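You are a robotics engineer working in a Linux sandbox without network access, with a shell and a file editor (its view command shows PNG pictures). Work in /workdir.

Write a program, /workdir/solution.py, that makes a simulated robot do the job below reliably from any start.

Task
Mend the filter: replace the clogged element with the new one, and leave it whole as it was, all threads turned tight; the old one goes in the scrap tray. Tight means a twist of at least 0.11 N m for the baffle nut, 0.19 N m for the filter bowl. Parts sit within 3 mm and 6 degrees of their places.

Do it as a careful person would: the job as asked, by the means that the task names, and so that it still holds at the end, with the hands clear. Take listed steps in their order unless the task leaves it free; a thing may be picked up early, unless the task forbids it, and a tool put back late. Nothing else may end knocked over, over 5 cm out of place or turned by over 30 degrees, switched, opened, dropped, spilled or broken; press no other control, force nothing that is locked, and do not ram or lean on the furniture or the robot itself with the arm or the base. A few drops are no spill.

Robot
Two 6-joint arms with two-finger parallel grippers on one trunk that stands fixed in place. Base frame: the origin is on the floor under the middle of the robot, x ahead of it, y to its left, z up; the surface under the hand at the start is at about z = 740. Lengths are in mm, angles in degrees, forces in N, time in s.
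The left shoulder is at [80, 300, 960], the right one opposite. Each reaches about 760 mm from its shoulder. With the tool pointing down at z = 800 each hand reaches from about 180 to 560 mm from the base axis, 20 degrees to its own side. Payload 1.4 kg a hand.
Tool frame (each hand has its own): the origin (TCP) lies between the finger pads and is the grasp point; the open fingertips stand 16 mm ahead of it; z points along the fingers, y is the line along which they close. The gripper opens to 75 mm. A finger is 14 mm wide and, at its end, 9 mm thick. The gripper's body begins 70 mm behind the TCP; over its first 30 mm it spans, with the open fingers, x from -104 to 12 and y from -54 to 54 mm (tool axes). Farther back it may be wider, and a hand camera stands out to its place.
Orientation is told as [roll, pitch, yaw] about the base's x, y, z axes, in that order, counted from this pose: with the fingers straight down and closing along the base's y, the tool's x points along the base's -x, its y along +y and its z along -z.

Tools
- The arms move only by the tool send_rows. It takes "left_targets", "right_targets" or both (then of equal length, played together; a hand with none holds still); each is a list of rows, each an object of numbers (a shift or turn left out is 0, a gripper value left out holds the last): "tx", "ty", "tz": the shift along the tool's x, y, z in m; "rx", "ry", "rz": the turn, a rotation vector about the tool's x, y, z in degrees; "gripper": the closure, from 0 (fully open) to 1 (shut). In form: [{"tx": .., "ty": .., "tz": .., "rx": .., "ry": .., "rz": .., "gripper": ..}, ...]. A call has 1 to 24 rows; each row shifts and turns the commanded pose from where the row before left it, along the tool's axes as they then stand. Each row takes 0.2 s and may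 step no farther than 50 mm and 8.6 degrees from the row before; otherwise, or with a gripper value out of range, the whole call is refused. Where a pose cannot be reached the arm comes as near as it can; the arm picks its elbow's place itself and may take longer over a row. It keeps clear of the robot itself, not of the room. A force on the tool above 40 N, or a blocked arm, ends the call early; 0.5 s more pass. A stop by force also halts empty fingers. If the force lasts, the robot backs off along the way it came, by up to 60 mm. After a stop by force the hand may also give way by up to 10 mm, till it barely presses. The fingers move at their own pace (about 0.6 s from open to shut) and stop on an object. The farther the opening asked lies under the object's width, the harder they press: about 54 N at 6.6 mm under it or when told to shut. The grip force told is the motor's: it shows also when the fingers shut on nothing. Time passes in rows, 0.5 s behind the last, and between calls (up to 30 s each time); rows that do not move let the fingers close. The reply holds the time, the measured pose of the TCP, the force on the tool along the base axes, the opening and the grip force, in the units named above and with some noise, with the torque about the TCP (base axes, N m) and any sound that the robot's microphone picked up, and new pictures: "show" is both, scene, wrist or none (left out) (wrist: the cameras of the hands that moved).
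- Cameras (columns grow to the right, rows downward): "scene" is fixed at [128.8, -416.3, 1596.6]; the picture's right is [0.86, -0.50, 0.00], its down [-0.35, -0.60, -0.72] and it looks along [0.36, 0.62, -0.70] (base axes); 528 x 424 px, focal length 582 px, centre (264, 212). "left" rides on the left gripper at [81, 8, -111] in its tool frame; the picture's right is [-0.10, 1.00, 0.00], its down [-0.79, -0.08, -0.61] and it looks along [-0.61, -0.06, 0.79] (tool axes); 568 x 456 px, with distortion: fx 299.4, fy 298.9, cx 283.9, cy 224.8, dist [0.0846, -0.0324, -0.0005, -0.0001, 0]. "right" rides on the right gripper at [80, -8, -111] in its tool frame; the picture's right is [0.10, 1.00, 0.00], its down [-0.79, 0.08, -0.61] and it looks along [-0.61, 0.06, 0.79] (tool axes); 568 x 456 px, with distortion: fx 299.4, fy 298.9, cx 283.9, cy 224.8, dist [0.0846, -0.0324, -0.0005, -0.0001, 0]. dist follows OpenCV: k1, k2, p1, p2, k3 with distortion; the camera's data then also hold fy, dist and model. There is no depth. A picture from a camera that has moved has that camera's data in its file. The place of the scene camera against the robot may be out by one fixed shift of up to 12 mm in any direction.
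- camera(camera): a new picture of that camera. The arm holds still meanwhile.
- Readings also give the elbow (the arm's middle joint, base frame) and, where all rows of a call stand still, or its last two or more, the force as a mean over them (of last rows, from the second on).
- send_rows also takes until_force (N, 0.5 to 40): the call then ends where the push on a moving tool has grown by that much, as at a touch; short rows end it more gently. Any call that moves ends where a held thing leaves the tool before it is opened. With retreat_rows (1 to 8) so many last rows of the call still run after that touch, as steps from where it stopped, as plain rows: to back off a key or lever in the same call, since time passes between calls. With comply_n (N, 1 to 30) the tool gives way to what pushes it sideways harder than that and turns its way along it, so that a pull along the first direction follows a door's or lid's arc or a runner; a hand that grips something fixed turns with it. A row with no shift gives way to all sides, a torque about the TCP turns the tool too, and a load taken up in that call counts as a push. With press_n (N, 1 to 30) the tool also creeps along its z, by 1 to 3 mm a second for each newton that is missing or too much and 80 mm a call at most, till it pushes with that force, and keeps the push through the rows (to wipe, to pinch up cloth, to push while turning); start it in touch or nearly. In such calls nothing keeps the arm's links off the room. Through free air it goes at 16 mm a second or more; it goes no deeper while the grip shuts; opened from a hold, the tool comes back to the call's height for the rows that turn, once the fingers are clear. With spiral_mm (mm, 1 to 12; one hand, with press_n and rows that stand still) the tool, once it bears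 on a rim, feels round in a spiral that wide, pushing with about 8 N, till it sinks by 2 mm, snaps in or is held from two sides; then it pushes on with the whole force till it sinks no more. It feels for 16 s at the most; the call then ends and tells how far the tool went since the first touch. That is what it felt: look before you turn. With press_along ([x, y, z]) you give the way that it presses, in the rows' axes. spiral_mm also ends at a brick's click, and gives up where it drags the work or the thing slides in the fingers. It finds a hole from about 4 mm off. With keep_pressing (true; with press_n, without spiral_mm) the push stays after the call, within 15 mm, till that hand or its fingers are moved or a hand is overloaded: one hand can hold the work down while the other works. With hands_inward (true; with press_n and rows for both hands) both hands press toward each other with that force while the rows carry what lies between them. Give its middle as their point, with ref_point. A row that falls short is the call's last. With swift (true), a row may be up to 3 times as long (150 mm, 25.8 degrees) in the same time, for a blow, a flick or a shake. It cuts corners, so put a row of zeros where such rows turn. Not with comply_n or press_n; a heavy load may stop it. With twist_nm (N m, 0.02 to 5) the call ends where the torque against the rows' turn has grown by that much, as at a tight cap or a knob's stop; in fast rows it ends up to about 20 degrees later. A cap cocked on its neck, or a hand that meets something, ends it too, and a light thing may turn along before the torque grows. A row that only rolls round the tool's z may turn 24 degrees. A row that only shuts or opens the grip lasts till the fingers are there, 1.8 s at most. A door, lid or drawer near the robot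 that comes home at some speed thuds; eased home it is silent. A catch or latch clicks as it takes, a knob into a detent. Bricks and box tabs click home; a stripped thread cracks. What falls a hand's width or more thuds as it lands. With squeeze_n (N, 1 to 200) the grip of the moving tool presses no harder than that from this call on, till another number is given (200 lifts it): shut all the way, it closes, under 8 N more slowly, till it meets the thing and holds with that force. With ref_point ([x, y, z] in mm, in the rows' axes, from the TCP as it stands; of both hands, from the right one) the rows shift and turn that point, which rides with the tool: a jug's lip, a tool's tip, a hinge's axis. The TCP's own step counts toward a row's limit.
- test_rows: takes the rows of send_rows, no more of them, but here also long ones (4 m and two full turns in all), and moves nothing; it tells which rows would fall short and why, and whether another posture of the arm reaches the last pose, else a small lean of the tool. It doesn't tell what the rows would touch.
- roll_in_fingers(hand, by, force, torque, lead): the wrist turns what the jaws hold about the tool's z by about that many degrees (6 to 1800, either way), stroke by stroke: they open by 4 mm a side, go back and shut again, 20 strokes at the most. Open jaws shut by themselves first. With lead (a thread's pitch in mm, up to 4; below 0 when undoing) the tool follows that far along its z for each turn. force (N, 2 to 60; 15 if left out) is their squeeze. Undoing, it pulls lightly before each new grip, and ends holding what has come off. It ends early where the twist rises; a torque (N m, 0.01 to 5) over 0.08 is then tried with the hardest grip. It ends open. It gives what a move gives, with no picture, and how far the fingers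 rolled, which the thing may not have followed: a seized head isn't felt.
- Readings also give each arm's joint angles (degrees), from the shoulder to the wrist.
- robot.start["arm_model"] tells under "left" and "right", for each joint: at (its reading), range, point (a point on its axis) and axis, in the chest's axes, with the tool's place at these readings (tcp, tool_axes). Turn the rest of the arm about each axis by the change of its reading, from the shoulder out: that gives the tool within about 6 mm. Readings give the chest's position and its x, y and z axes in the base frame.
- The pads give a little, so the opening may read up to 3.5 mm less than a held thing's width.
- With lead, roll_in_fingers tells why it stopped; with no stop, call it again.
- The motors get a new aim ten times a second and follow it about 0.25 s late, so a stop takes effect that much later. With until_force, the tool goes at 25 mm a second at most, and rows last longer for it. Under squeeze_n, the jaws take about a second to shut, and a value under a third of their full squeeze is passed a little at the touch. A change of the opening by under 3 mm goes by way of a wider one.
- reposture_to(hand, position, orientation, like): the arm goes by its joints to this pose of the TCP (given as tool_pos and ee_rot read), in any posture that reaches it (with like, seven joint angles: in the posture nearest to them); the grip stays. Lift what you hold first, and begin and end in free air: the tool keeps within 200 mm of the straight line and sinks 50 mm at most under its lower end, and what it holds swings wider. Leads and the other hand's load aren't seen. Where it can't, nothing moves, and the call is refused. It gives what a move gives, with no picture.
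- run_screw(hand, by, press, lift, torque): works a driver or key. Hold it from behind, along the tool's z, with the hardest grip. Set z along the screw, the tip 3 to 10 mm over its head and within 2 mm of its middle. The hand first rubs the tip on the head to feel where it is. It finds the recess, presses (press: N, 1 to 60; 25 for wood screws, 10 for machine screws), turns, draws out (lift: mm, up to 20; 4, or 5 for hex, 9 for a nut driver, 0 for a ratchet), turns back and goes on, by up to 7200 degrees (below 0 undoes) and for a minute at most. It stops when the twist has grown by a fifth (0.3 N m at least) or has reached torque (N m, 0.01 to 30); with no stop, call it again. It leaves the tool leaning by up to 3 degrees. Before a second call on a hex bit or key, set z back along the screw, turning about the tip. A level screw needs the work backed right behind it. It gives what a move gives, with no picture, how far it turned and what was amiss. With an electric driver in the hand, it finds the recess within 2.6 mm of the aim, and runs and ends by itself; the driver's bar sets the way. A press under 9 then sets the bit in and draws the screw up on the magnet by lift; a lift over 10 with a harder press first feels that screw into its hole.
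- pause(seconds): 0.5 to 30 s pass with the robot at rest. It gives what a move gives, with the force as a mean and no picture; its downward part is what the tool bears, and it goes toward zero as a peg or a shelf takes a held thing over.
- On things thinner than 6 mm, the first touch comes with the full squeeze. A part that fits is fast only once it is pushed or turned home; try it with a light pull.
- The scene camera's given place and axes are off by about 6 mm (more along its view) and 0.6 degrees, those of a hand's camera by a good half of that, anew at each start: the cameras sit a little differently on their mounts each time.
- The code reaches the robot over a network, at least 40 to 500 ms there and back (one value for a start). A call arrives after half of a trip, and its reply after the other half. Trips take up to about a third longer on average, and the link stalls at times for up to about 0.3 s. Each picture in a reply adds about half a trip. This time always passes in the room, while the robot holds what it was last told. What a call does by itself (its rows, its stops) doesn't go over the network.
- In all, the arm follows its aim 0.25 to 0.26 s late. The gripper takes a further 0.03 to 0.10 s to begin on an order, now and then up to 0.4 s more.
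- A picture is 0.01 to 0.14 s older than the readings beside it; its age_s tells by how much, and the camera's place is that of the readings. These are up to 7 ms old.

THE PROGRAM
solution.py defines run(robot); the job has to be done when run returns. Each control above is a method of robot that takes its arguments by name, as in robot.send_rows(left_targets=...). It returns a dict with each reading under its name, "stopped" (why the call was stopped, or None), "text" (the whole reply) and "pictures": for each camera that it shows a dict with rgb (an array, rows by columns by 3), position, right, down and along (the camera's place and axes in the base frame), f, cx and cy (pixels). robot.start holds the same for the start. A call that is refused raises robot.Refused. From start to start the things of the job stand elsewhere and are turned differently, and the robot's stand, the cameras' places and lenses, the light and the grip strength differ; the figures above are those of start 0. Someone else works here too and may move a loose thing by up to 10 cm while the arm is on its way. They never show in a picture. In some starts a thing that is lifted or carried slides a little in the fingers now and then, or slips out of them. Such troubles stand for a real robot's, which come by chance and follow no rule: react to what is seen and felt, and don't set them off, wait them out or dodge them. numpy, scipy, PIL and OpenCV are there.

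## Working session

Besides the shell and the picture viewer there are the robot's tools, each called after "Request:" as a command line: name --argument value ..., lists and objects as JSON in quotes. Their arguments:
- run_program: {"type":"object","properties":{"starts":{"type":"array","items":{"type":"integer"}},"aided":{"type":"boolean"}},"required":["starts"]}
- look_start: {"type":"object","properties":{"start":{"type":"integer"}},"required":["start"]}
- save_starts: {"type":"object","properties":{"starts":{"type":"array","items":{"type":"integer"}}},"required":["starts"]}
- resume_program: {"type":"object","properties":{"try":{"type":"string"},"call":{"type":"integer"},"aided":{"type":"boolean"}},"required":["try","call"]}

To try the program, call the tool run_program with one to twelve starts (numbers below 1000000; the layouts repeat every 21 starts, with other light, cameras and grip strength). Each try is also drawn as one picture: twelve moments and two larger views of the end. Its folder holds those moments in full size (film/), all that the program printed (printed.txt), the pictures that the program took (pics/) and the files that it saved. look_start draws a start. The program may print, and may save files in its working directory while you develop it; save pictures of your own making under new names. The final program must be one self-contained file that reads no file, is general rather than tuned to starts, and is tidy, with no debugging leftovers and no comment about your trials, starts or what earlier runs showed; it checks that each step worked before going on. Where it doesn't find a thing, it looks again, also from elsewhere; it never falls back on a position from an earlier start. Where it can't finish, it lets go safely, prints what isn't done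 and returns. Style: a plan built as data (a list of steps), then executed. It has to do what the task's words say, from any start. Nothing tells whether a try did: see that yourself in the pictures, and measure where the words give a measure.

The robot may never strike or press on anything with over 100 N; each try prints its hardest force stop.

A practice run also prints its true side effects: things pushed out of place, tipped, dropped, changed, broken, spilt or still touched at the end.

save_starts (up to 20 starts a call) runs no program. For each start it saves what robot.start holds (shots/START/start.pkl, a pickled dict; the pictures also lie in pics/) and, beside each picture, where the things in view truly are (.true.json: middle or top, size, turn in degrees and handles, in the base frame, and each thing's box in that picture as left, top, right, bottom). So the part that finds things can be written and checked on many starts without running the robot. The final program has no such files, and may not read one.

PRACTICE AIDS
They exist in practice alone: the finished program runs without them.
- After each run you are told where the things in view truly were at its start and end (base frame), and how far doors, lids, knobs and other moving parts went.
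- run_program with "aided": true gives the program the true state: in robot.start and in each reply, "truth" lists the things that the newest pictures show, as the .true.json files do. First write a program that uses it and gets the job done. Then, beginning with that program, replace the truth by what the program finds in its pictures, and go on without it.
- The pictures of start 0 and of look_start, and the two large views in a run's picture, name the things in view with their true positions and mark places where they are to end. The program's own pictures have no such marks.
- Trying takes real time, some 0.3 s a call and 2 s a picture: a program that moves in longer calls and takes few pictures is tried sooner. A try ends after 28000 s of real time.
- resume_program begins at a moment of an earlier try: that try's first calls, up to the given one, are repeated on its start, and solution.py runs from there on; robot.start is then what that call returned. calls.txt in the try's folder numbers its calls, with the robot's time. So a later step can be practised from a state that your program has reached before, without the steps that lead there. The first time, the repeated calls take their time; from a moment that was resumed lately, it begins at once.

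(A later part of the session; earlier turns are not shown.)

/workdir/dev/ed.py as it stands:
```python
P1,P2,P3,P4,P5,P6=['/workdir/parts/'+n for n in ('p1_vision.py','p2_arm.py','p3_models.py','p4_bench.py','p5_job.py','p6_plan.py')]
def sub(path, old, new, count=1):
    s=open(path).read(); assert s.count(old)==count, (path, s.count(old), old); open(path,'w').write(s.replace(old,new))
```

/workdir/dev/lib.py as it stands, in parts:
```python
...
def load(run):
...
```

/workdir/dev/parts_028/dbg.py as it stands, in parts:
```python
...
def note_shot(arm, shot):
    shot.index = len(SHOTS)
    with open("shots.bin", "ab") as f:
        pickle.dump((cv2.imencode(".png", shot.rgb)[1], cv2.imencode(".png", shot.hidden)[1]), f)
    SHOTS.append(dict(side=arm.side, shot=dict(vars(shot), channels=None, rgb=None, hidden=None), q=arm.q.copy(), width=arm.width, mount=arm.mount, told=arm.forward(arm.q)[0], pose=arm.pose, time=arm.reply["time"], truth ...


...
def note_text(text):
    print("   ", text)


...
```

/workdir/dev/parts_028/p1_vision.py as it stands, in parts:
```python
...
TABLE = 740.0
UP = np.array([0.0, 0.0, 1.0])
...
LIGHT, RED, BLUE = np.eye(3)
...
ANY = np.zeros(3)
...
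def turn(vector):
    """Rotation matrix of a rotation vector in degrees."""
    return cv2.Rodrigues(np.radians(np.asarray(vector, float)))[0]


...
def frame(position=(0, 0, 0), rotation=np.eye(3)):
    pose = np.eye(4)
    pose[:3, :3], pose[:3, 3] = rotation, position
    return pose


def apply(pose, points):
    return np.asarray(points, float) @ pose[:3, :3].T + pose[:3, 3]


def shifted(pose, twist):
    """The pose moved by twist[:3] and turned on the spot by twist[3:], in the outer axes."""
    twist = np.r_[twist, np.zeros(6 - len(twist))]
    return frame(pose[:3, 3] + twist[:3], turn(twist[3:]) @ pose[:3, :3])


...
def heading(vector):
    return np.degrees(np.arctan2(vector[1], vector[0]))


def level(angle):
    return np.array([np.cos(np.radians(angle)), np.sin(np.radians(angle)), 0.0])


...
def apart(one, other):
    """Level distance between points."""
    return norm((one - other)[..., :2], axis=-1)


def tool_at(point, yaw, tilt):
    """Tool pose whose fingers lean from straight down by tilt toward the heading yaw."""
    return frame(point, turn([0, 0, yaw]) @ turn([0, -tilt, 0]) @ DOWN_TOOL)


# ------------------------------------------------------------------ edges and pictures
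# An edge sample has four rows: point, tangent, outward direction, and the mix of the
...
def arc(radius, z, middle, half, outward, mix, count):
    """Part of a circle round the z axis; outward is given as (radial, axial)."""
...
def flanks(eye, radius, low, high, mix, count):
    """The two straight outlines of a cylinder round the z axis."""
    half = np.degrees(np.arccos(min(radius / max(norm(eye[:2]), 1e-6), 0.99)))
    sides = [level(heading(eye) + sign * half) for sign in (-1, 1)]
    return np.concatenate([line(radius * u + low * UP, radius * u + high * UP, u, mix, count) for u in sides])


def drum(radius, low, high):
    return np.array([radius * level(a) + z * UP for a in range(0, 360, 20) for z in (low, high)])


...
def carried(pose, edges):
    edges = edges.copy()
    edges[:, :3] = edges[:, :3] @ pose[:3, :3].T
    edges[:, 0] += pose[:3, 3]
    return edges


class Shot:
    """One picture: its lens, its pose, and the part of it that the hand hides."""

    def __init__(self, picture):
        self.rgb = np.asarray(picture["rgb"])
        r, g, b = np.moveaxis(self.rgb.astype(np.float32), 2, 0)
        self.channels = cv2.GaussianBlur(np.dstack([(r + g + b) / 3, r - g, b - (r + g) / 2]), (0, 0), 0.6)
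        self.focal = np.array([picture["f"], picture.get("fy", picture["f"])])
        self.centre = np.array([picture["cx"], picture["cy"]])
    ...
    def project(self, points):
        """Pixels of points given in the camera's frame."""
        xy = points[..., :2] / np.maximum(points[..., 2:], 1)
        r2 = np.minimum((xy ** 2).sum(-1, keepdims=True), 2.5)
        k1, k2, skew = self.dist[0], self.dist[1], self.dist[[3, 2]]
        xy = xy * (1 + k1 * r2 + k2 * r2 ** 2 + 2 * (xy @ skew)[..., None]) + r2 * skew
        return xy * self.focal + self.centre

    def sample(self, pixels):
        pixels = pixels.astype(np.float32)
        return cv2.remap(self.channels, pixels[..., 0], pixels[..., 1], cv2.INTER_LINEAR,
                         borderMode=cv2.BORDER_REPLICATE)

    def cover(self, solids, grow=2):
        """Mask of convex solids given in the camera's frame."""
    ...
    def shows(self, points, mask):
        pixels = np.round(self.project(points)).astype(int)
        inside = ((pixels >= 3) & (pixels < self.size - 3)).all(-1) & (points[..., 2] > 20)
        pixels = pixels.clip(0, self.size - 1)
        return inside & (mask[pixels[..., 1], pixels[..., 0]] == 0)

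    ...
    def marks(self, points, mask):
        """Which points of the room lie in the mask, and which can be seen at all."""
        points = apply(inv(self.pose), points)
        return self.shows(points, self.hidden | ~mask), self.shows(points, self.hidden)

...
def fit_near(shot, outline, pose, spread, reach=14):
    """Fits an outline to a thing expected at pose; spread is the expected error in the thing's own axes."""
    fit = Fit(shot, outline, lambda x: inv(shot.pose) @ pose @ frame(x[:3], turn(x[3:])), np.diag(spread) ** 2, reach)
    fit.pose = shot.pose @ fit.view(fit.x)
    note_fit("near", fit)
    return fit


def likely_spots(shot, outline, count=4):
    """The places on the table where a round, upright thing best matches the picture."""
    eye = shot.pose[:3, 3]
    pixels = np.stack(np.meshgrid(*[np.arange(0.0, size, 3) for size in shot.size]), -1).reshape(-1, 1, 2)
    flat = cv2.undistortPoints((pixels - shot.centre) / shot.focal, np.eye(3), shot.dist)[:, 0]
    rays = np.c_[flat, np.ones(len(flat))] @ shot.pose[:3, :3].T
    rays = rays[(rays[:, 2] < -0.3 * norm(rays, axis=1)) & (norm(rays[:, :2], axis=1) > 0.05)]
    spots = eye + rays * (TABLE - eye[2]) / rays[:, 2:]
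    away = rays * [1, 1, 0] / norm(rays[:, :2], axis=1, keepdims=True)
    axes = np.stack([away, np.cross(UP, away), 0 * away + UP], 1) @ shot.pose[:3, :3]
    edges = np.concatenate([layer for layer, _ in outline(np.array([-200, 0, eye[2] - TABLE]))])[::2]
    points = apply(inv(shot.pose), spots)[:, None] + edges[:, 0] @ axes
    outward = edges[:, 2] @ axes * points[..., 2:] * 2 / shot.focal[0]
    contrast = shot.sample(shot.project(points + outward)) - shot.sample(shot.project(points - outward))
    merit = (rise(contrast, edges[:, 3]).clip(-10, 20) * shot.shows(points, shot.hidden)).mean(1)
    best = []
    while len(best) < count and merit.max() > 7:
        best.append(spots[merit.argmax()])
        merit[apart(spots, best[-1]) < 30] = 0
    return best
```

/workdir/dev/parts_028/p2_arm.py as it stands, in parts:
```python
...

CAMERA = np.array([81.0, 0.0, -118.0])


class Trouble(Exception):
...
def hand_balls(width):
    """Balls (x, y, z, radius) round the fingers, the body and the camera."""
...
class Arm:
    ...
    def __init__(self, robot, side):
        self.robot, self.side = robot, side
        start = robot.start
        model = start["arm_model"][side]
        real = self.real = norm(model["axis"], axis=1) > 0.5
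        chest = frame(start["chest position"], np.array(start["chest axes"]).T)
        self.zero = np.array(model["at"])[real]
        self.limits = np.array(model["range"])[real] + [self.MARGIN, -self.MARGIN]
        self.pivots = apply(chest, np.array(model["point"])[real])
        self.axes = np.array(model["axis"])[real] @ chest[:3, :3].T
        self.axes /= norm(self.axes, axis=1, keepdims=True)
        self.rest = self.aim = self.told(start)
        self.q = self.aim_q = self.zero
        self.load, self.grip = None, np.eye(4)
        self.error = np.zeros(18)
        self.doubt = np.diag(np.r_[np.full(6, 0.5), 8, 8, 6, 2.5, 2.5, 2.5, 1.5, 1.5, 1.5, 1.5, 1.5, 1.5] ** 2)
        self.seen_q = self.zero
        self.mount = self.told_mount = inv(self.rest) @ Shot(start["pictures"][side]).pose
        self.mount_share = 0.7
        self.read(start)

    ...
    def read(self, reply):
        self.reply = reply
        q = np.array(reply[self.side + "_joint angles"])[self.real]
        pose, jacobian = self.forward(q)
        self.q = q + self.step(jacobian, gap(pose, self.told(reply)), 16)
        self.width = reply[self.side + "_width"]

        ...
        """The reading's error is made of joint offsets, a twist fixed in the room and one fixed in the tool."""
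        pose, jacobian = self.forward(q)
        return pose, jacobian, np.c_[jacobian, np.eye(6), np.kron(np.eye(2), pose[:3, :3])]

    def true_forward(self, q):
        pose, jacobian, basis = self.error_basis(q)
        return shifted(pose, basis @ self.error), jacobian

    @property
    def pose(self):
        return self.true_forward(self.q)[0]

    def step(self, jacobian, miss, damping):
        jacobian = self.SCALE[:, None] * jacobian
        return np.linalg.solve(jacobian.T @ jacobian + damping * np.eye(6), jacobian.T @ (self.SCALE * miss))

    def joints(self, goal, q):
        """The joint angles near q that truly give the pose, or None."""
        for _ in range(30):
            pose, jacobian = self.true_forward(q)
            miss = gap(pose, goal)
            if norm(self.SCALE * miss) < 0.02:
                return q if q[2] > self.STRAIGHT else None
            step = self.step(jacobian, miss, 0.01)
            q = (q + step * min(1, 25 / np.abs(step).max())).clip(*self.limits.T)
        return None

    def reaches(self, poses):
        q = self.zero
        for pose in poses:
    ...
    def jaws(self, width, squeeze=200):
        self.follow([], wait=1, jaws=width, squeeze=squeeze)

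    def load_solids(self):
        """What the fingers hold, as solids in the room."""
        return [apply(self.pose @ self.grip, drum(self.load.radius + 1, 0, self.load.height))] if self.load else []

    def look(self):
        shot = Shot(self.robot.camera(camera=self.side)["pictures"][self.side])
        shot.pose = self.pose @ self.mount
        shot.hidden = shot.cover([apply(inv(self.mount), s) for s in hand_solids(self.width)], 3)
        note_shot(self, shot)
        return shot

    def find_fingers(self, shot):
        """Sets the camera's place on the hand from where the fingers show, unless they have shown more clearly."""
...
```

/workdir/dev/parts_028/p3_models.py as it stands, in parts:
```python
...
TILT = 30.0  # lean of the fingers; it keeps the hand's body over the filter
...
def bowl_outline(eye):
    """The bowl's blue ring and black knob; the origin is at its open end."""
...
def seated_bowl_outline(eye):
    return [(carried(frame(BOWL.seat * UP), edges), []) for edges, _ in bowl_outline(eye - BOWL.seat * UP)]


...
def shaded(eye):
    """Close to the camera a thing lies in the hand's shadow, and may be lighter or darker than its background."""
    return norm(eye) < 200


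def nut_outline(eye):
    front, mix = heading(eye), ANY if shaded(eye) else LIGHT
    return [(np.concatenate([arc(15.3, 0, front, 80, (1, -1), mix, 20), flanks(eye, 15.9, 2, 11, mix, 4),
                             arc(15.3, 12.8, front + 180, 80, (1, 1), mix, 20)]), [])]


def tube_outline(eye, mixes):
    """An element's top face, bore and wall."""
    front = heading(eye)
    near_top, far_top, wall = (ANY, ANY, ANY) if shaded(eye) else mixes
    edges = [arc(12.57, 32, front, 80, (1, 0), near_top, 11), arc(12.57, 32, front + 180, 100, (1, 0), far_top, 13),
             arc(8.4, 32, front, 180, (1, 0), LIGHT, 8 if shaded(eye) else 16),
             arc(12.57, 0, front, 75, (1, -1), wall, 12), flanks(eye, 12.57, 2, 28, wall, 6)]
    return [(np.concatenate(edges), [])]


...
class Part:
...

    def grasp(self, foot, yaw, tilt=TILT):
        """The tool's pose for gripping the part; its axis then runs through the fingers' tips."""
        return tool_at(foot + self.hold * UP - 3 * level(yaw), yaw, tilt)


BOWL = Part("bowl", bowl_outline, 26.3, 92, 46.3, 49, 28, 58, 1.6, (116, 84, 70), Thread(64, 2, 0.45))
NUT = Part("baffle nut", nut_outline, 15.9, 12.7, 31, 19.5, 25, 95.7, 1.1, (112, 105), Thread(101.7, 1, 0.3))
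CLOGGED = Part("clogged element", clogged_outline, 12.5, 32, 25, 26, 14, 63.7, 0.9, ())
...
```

```bash
cd /workdir && python3 - <<'E'
exec(open('dev/ed.py').read())
# ---------- p1
sub(P1,'''# ------------------------------------------------------------------ edges and pictures''','''def yaw_of(tool):
    return heading(-tool[:3, 0])


def tilt_of(tool):
    return np.degrees(np.arctan2(-tool[2, 0], -tool[2, 2]))


# ------------------------------------------------------------------ edges and pictures''')
sub(P1,'''class Shot:''','''def placed(outline, pose):
    """The outline of a thing that is set at this pose."""
    return lambda eye: [(carried(pose, edges), []) for edges, _ in outline(apply(inv(pose), eye))]


class Shot:''')
sub(P1,'''    """The places on the table where a round, upright thing best matches the picture."""''','''    """The places on the table where an outline, with its x axis away from the camera, best matches the picture."""''')
# ---------- p2
sub(P2,'''        self.load, self.grip = None, np.eye(4)
''','''        self.load, self.grip, self.grip_seen = None, np.eye(4), True
''')
sub(P2,'''    def load_solids(self):
        """What the fingers hold, as solids in the room."""
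        return [apply(self.pose @ self.grip, drum(self.load.radius + 1, 0, self.load.height))] if self.load else []

''','''    # ---- what the fingers hold

    def take_up(self, part, pose):
        self.load, self.grip, self.grip_seen = part, inv(self.pose) @ pose, True

    def let_go(self, width):
        self.load = None
        self.jaws(width)

    @property
    def foot(self):
        return (self.pose @ self.grip)[:3, 3]

    @property
    def grips_well(self):
        """Whether the part lies in the fingers about as a good grasp leaves it."""
        tool = inv(self.grip)
        return self.grip_seen and 12 < tilt_of(tool) < 46 and norm(tool[:3, 3] - self.load.hold * UP) < 13

    def holding_at(self, foot, yaw, lean=0):
        """The tool's pose at which the held part stands on the spot, leaning up to so far to spare the wrist."""
        upright = tilt_of(inv(self.grip))
        lean = np.clip(upright - EASY_TILT, -lean, lean)
        rotation = tool_at(foot, yaw, upright - lean)[:3, :3]
        raised = self.load.radius * abs(np.sin(np.radians(lean))) * UP
        return frame(foot + raised - rotation @ self.grip[:3, 3], rotation)

    def load_solids(self):
        return [apply(self.pose @ self.grip, self.load.solid)] if self.load else []

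    def check_grip(self, shot, firm):
        """Finds how the part lies in the fingers: where it was, near there, or slid down and swung round."""
        def fits(poses, spread, reach):
            return [fit_near(shot, self.load.outline, pose, spread, reach) for pose in poses]

        held = self.pose @ self.grip
        slid = (self.pose @ frame(rotation=turn([0, swing, 0])) @ inv(self.pose) @ shifted(held, -slide * UP)
                for slide in np.arange(0, 0.45 * self.load.height, 10) for swing in range(-60, 61, 20))
        searches = [([held], [0.5, 0.3, 0.5, 0.3, 0.5, 0.01], 0)] * firm
        for search in searches + [([held], [4, 1, 4, 1, 4, 0.01], 20), (slid, [5, 1, 5, 1, 8, 0.01], 14)]:
            fit = max(fits(*search), key=lambda fit: fit.merit)
            self.grip_seen = fit.share > 0.6 and fit.count > 15
            if self.grip_seen:
                self.grip = inv(self.pose) @ fit.pose
                return

    # ---- the hand's camera

''')
sub(P2,'''    def look(self):
        shot''','''    def look(self, firm=False):
        """Takes a picture and checks the grip in it; firm expects that the held part has not shifted."""
        shot''')
sub(P2,'''        note_shot(self, shot)
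        return shot''','''        note_shot(self, shot)
        if self.load:
            self.check_grip(shot, firm)
        return shot''')
sub(P2,'''CAMERA = np.array([81.0, 0.0, -118.0])
''','''CAMERA = np.array([81.0, 0.0, -118.0])
EASY_TILT = 12.0  # midway between the leans at which the body and the camera come down to the table
''')
# ---------- p3
sub(P3,'''    return [(carried(frame(BOWL.seat * UP), edges), []) for edges, _ in bowl_outline(eye - BOWL.seat * UP)]''','''    return placed(bowl_outline, frame(BOWL.seat * UP))(eye)''')
sub(P3,'''    return [(np.concatenate([arc(15.3, 0, front, 80, (1, -1), mix, 20), flanks(eye, 15.9, 2, 11, mix, 4),
                             arc(15.3, 12.8, front + 180, 80, (1, 1), mix, 20)]), [])]''','''    ends = [arc(15.3, z, front + 180 * (out * (eye[2] - z) > 0), 80, (1, out), mix, 20)
            for z, out in ((0, -1), (12.8, 1))]
    return [(np.concatenate(ends + [flanks(eye, 15.9, 2, 11, mix, 4)]), [])]''')
sub(P3,'''    """An element's top face, bore and wall."""
    front = heading(eye)
    near_top, far_top, wall = (ANY, ANY, ANY) if shaded(eye) else mixes
    edges = [arc(12.57, 32, front, 80, (1, 0), near_top, 11), arc(12.57, 32, front + 180, 100, (1, 0), far_top, 13),
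             arc(8.4, 32, front, 180, (1, 0), LIGHT, 8 if shaded(eye) else 16),
             arc(12.57, 0, front, 75, (1, -1), wall, 12), flanks(eye, 12.57, 2, 28, wall, 6)]
    return [(np.concatenate(edges), [])]''','''    """An element's wall, with the face and the bore of an end that shows."""
    front = heading(eye)
    near, far, wall = (ANY, ANY, ANY) if shaded(eye) else mixes
    edges = [flanks(eye, 12.57, 3, 29, wall, 6)]
    for z, out in ((0, -1), (32, 1)):
        if out * (eye[2] - z) > 0.15 * norm(eye):
            edges += [arc(12.57, z, front, 80, (1, 0), near, 11), arc(12.57, z, front + 180, 100, (1, 0), far, 13),
                      arc(8.4, z, front, 180, (1, 0), LIGHT, 8 if shaded(eye) else 16)]
        else:
            edges.append(arc(12.57, z, front, 75, (1, out), wall, 12))
    return [(np.concatenate(edges), [])]''')
sub(P3,'''    def grasp(self, foot, yaw, tilt=TILT):''','''    @property
    def solid(self):
        return drum(self.radius + 1, 0, self.height)

    def lying(self, spot, yaw):
        """The part's pose when it lies on its side, with its top toward the heading yaw."""
        return frame(spot + self.radius * UP - self.height / 2 * level(yaw), turn(yaw * UP) @ turn([0, 90, 0]))

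    def spot_under(self, pose):
        """The point of the surface under the part's middle."""
        solid = apply(pose, drum(self.radius, 0, self.height))
        return np.r_[solid[:, :2].mean(0), solid[:, 2].min()]

    def grasp(self, foot, yaw, tilt=TILT):''')
E
cat > parts/p4_bench.py <<'E'


# ------------------------------------------------------------------ the bench

def disc(centre, radius):
    """Points that cover a level disc."""
    return np.array([centre + r * level(a) for r in np.linspace(3, radius, 5) for a in range(0, 360, 20)])


def shows_only(shot, surface, points):
    """Whether the picture shows nothing but this surface at the points."""
    marked, seen = shot.marks(points, shot.surfaces()[surface])
    return seen.mean() > 0.3 and marked.sum() > 0.9 * seen.sum()


def spot_filter(shot):
    """The whole filter's pose, if the picture shows it; a lean in the picture is the camera's own."""
    for spot in likely_spots(shot, seated_bowl_outline, 2):
        bowl = fit_near(shot, seated_bowl_outline, frame(spot), [8, 8, 1, 1, 1, 0.01], 6)
        if bowl.share > 0.8 and bowl.count > 35:
            spot = np.r_[bowl.pose[:2, 3], TABLE]
            yaws = heading(spot - shot.pose[:3, 3]) + np.arange(-90, 91, 10)
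            fits = [fit_near(shot, whole_outline, frame(spot, turn(yaw * UP)), [5, 5, 4, 2, 2, 6], 0) for yaw in yaws]
            best = max(fits, key=lambda fit: fit.merit)
            if best.share > 0.75 and best.count > 70:
                eye = shot.pose[:3, 3]
                upright = frame(eye, turn(np.degrees(np.cross(best.pose[:3, 2], UP)))) @ frame(-eye) @ best.pose
                return frame(np.r_[upright[:2, 3], TABLE], turn(heading(upright[:3, 0]) * UP))
    return None


def is_upright(pose):
    return pose[2, 2] > 0.7


def resting(shot, part, pose, expected=True):
    """The fit of a part that the picture shows at rest near the pose, or None.

    Where it is expected, either a clear outline or bare ground round it will do; elsewhere it takes both.
    """
    posture = frame(rotation=pose[:3, :3])
    spread = [8, 8, 4, 2, 2, 0.01] if is_upright(pose) else [8, 8, 4, 4, 4, 15]
    fit = fit_near(shot, placed(part.outline, posture), frame(pose[:3, 3]), spread, 30)
    fit.pose = frame(fit.pose[:3, 3], turn(fit.x[5] * UP)) @ posture
    spot = part.spot_under(fit.pose)
    radius = apart(apply(fit.pose, part.solid), spot).max() + 6
    around = np.array([spot + radius * level(heading(shot.pose[:3, 3] - spot) + a) for a in range(-90, 91, 10)])
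    surfaces = shot.surfaces()
    bare, seen = shot.marks(around, surfaces["table"] | surfaces["tray"])
    signs = fit.share > 0.75 and fit.count > 30, bare.sum() >= 0.5 * seen.sum()
    return fit if fit.share > 0.6 and fit.count > 24 and (any if expected else all)(signs) else None


def looks_like(shot, part, pose):
    """Tells the elements apart: only the clogged one is redder than the table."""
    inside = apply(inv(shot.pose) @ pose, [4 * level(a) + z * UP for a in range(0, 360, 90) for z in (5, 9, 13)])
    light, red, _ = np.median(shot.sample(shot.project(inside)[None])[0], 0)
    table = np.median(shot.channels[shot.surfaces()["table"]], 0)
    return part.thread is not None or (red / light > table[1] / table[0] + 0.04) == (part is CLOGGED)


def spot_part(shot, part, fallen=False):
    """The part's pose, if the picture shows it standing or, where it may have fallen, lying."""
    def candidates(posture):
        for spot in likely_spots(shot, placed(part.outline, posture), 4 if is_upright(posture) else 1):
            away = frame(spot, turn(heading(spot - shot.pose[:3, 3]) * UP))
            fit = resting(shot, part, away @ posture, expected=False)
            if fit is not None and looks_like(shot, part, fit.pose):
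                yield fit

    fits = list(candidates(np.eye(4)))
    if fallen and not any(fit.share > 0.9 for fit in fits):
        fits += [fit for yaw in range(0, 360, 30) for fit in candidates(part.lying(np.zeros(3), yaw))]
    return max(fits, key=lambda fit: fit.merit).pose if fits else None


class Bench:
    """A map of the table from above: where it is bare, and what stands on it."""

    CELL = 5.0
    TRAY = np.array([140.0, 110.0, 35.0])
    CHEST_FRONT, CHEST_TOP = 163.0, 128.0  # the plate that carries the arms

    def __init__(self):
        ticks = np.arange(0, 900, self.CELL), np.arange(-650, 650, self.CELL), [TABLE]
        self.cells = np.stack(np.meshgrid(*ticks, indexing="ij"), -1)[:, :, 0]
        self.bare = np.zeros(self.cells.shape[:2], bool)
        self.paper = np.zeros_like(self.bare)
        self.filter = self.tray = None
        self.fitted = [CLOGGED, NUT, BOWL]
        self.scrapped = []
        self.spots = {}

    def mark(self, part, fitted):
        self.fitted = [other for other in self.fitted if other is not part] + [part] * fitted

    def add(self, shot):
        surfaces = shot.surfaces()
        self.bare |= shot.marks(self.cells, surfaces["table"])[0]
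        glass = shot.cover([apply(inv(shot.pose) @ self.filter, drum(32, 0, 160))]) > 0
        behind = apply(inv(self.filter), self.cells)[..., 0] > 40
        self.paper |= behind & shot.marks(self.cells, surfaces["paper"] & ~glass)[0]

    def update(self, shot):
        """Follows the parts on the table that have been moved."""
        for part, spot in self.spots.items():
            if resting(shot, part, frame(spot)) is None:
                pose = spot_part(shot, part)
                self.spots[part] = spot if pose is None or apart(pose[:3, 3], spot) > 130 else pose[:3, 3]

    def spot_tray(self, shot):
        """The tray's pose, if the picture shows all of it: where both its foot and its rim look red."""
        red = shot.surfaces()["tray"]
        layers = [shot.marks(self.cells + height * UP, red)[0] for height in (0, self.TRAY[2])]
        joined = cv2.dilate((layers[0] & layers[1]).astype(np.uint8), np.ones((3, 3)), iterations=4)
        count, labels = cv2.connectedComponents(joined)
        for label in range(1, count):
            points = self.cells[layers[0] & layers[1] & (labels == label)][:, :2]
            centre, size, yaw = cv2.minAreaRect(points.astype(np.float32))
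            if size[0] < size[1]:
                size, yaw = size[::-1], yaw + 90
            note_text(f"tray? {centre} {size} {yaw} {len(points)}")
            if np.abs(size - self.TRAY[:2]).max() < 16 and len(points) > 200:
                return frame([*centre, TABLE], turn(yaw * UP))
        return None

    def in_tray(self, points, margin=0):
        return (np.abs(apply(inv(self.tray), points)[..., :2]) < self.TRAY[:2] / 2 + margin).all(-1)

    def round_filter(self, half_x, half_y):
        return (np.abs(apply(inv(self.filter), self.cells)[..., :2]) < [half_x, half_y]).all(-1)

    def depth(self, mask):
        """How far each cell lies inside the mask."""
        return cv2.distanceTransform(mask.astype(np.uint8), cv2.DIST_L2, 5) * self.CELL

    def heights(self, but=None):
        """The height of what stands on each cell; the leaflet rises steeply from its edge."""
        paper = cv2.morphologyEx((self.paper & ~self.bare).astype(np.uint8), cv2.MORPH_OPEN, np.ones((9, 9)))
        paper = cv2.morphologyEx(paper, cv2.MORPH_CLOSE, np.ones((25, 25)))
        bare = cv2.morphologyEx(self.bare.astype(np.uint8), cv2.MORPH_OPEN, np.ones((5, 5)))
        heights = paper * np.minimum(4 * self.depth(bare == 0), 280)
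        stack = max([104] + [part.seat + part.height for part in self.fitted])
        things = [(self.cells[..., 0] < self.CHEST_FRONT, self.CHEST_TOP),
                  (self.round_filter(40, 60), 6), (self.round_filter(36, 52), 45), (self.round_filter(29, 29), 68),
                  (apart(self.cells, self.filter[:3, 3]) < (27 if BOWL in self.fitted else 17), stack)]
        things += [(apart(self.cells, spot) < part.radius + 2, part.height)
                   for part, spot in self.spots.items() if part is not but]
        if self.tray is not None:
            things.append((self.in_tray(self.cells, 3) & ~self.in_tray(self.cells, -4), self.TRAY[2]))
        for mask, height in things:
            heights = np.maximum(heights, mask * height)
        return heights

    def clearance(self, heights, poses, width):
        """The least gap left round the hand at these poses, and round its camera's line to the last one."""
        target, hand, balls = poses[-1][:3, 3], hand_balls(width), []
        for pose in poses:
            sight = np.linspace(apply(pose, CAMERA), target, 12)[2:-2]
            balls += [np.c_[apply(pose, hand[:, :3]), hand[:, 3]], np.c_[sight, np.full(len(sight), 12)]]
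        balls = np.concatenate(balls)
        near = (heights > 0) & (apart(self.cells, target) < 260)
        above = np.maximum(balls[:, 2:3] - TABLE - heights[near], 0)
        gaps = np.hypot(apart(balls[:, None, :3], self.cells[near]), above).min(1, initial=1e3)
        gaps = np.where(balls[:, 3] > 25, np.minimum(gaps, balls[:, 2] - TABLE), gaps)
        return (gaps - balls[:, 3]).min()

    def free_spots(self, part, shoulder):
        """Bare places to set a part down, first those that are roomy and near both the filter and the shoulder."""
        room = self.depth(self.bare & (self.heights(part) == 0) & ~self.in_tray(self.cells)) - part.radius
        away = apart(self.cells, self.filter[:3, 3])
        others = [apart(self.cells, spot) for other, spot in self.spots.items() if other is not part]
        merit = np.minimum(room, 55) + 0.4 * np.min(others + [0 * room + 150], 0)
        merit -= 0.15 * away + 0.2 * np.abs(apart(self.cells, shoulder) - 400)
        merit -= np.maximum(self.CHEST_FRONT + 190 - self.cells[..., 0], 0)
        merit[(room < 20) | (away < 100 + 0.75 * part.height) | (away > 300)] = -np.inf
        spots = []
        while merit.max() > -np.inf and len(spots) < 40:
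            spots.append(self.cells[np.unravel_index(merit.argmax(), merit.shape)])
            merit[apart(self.cells, spots[-1]) < 30] = -np.inf
        return spots
E
```

```text
(no output)
```

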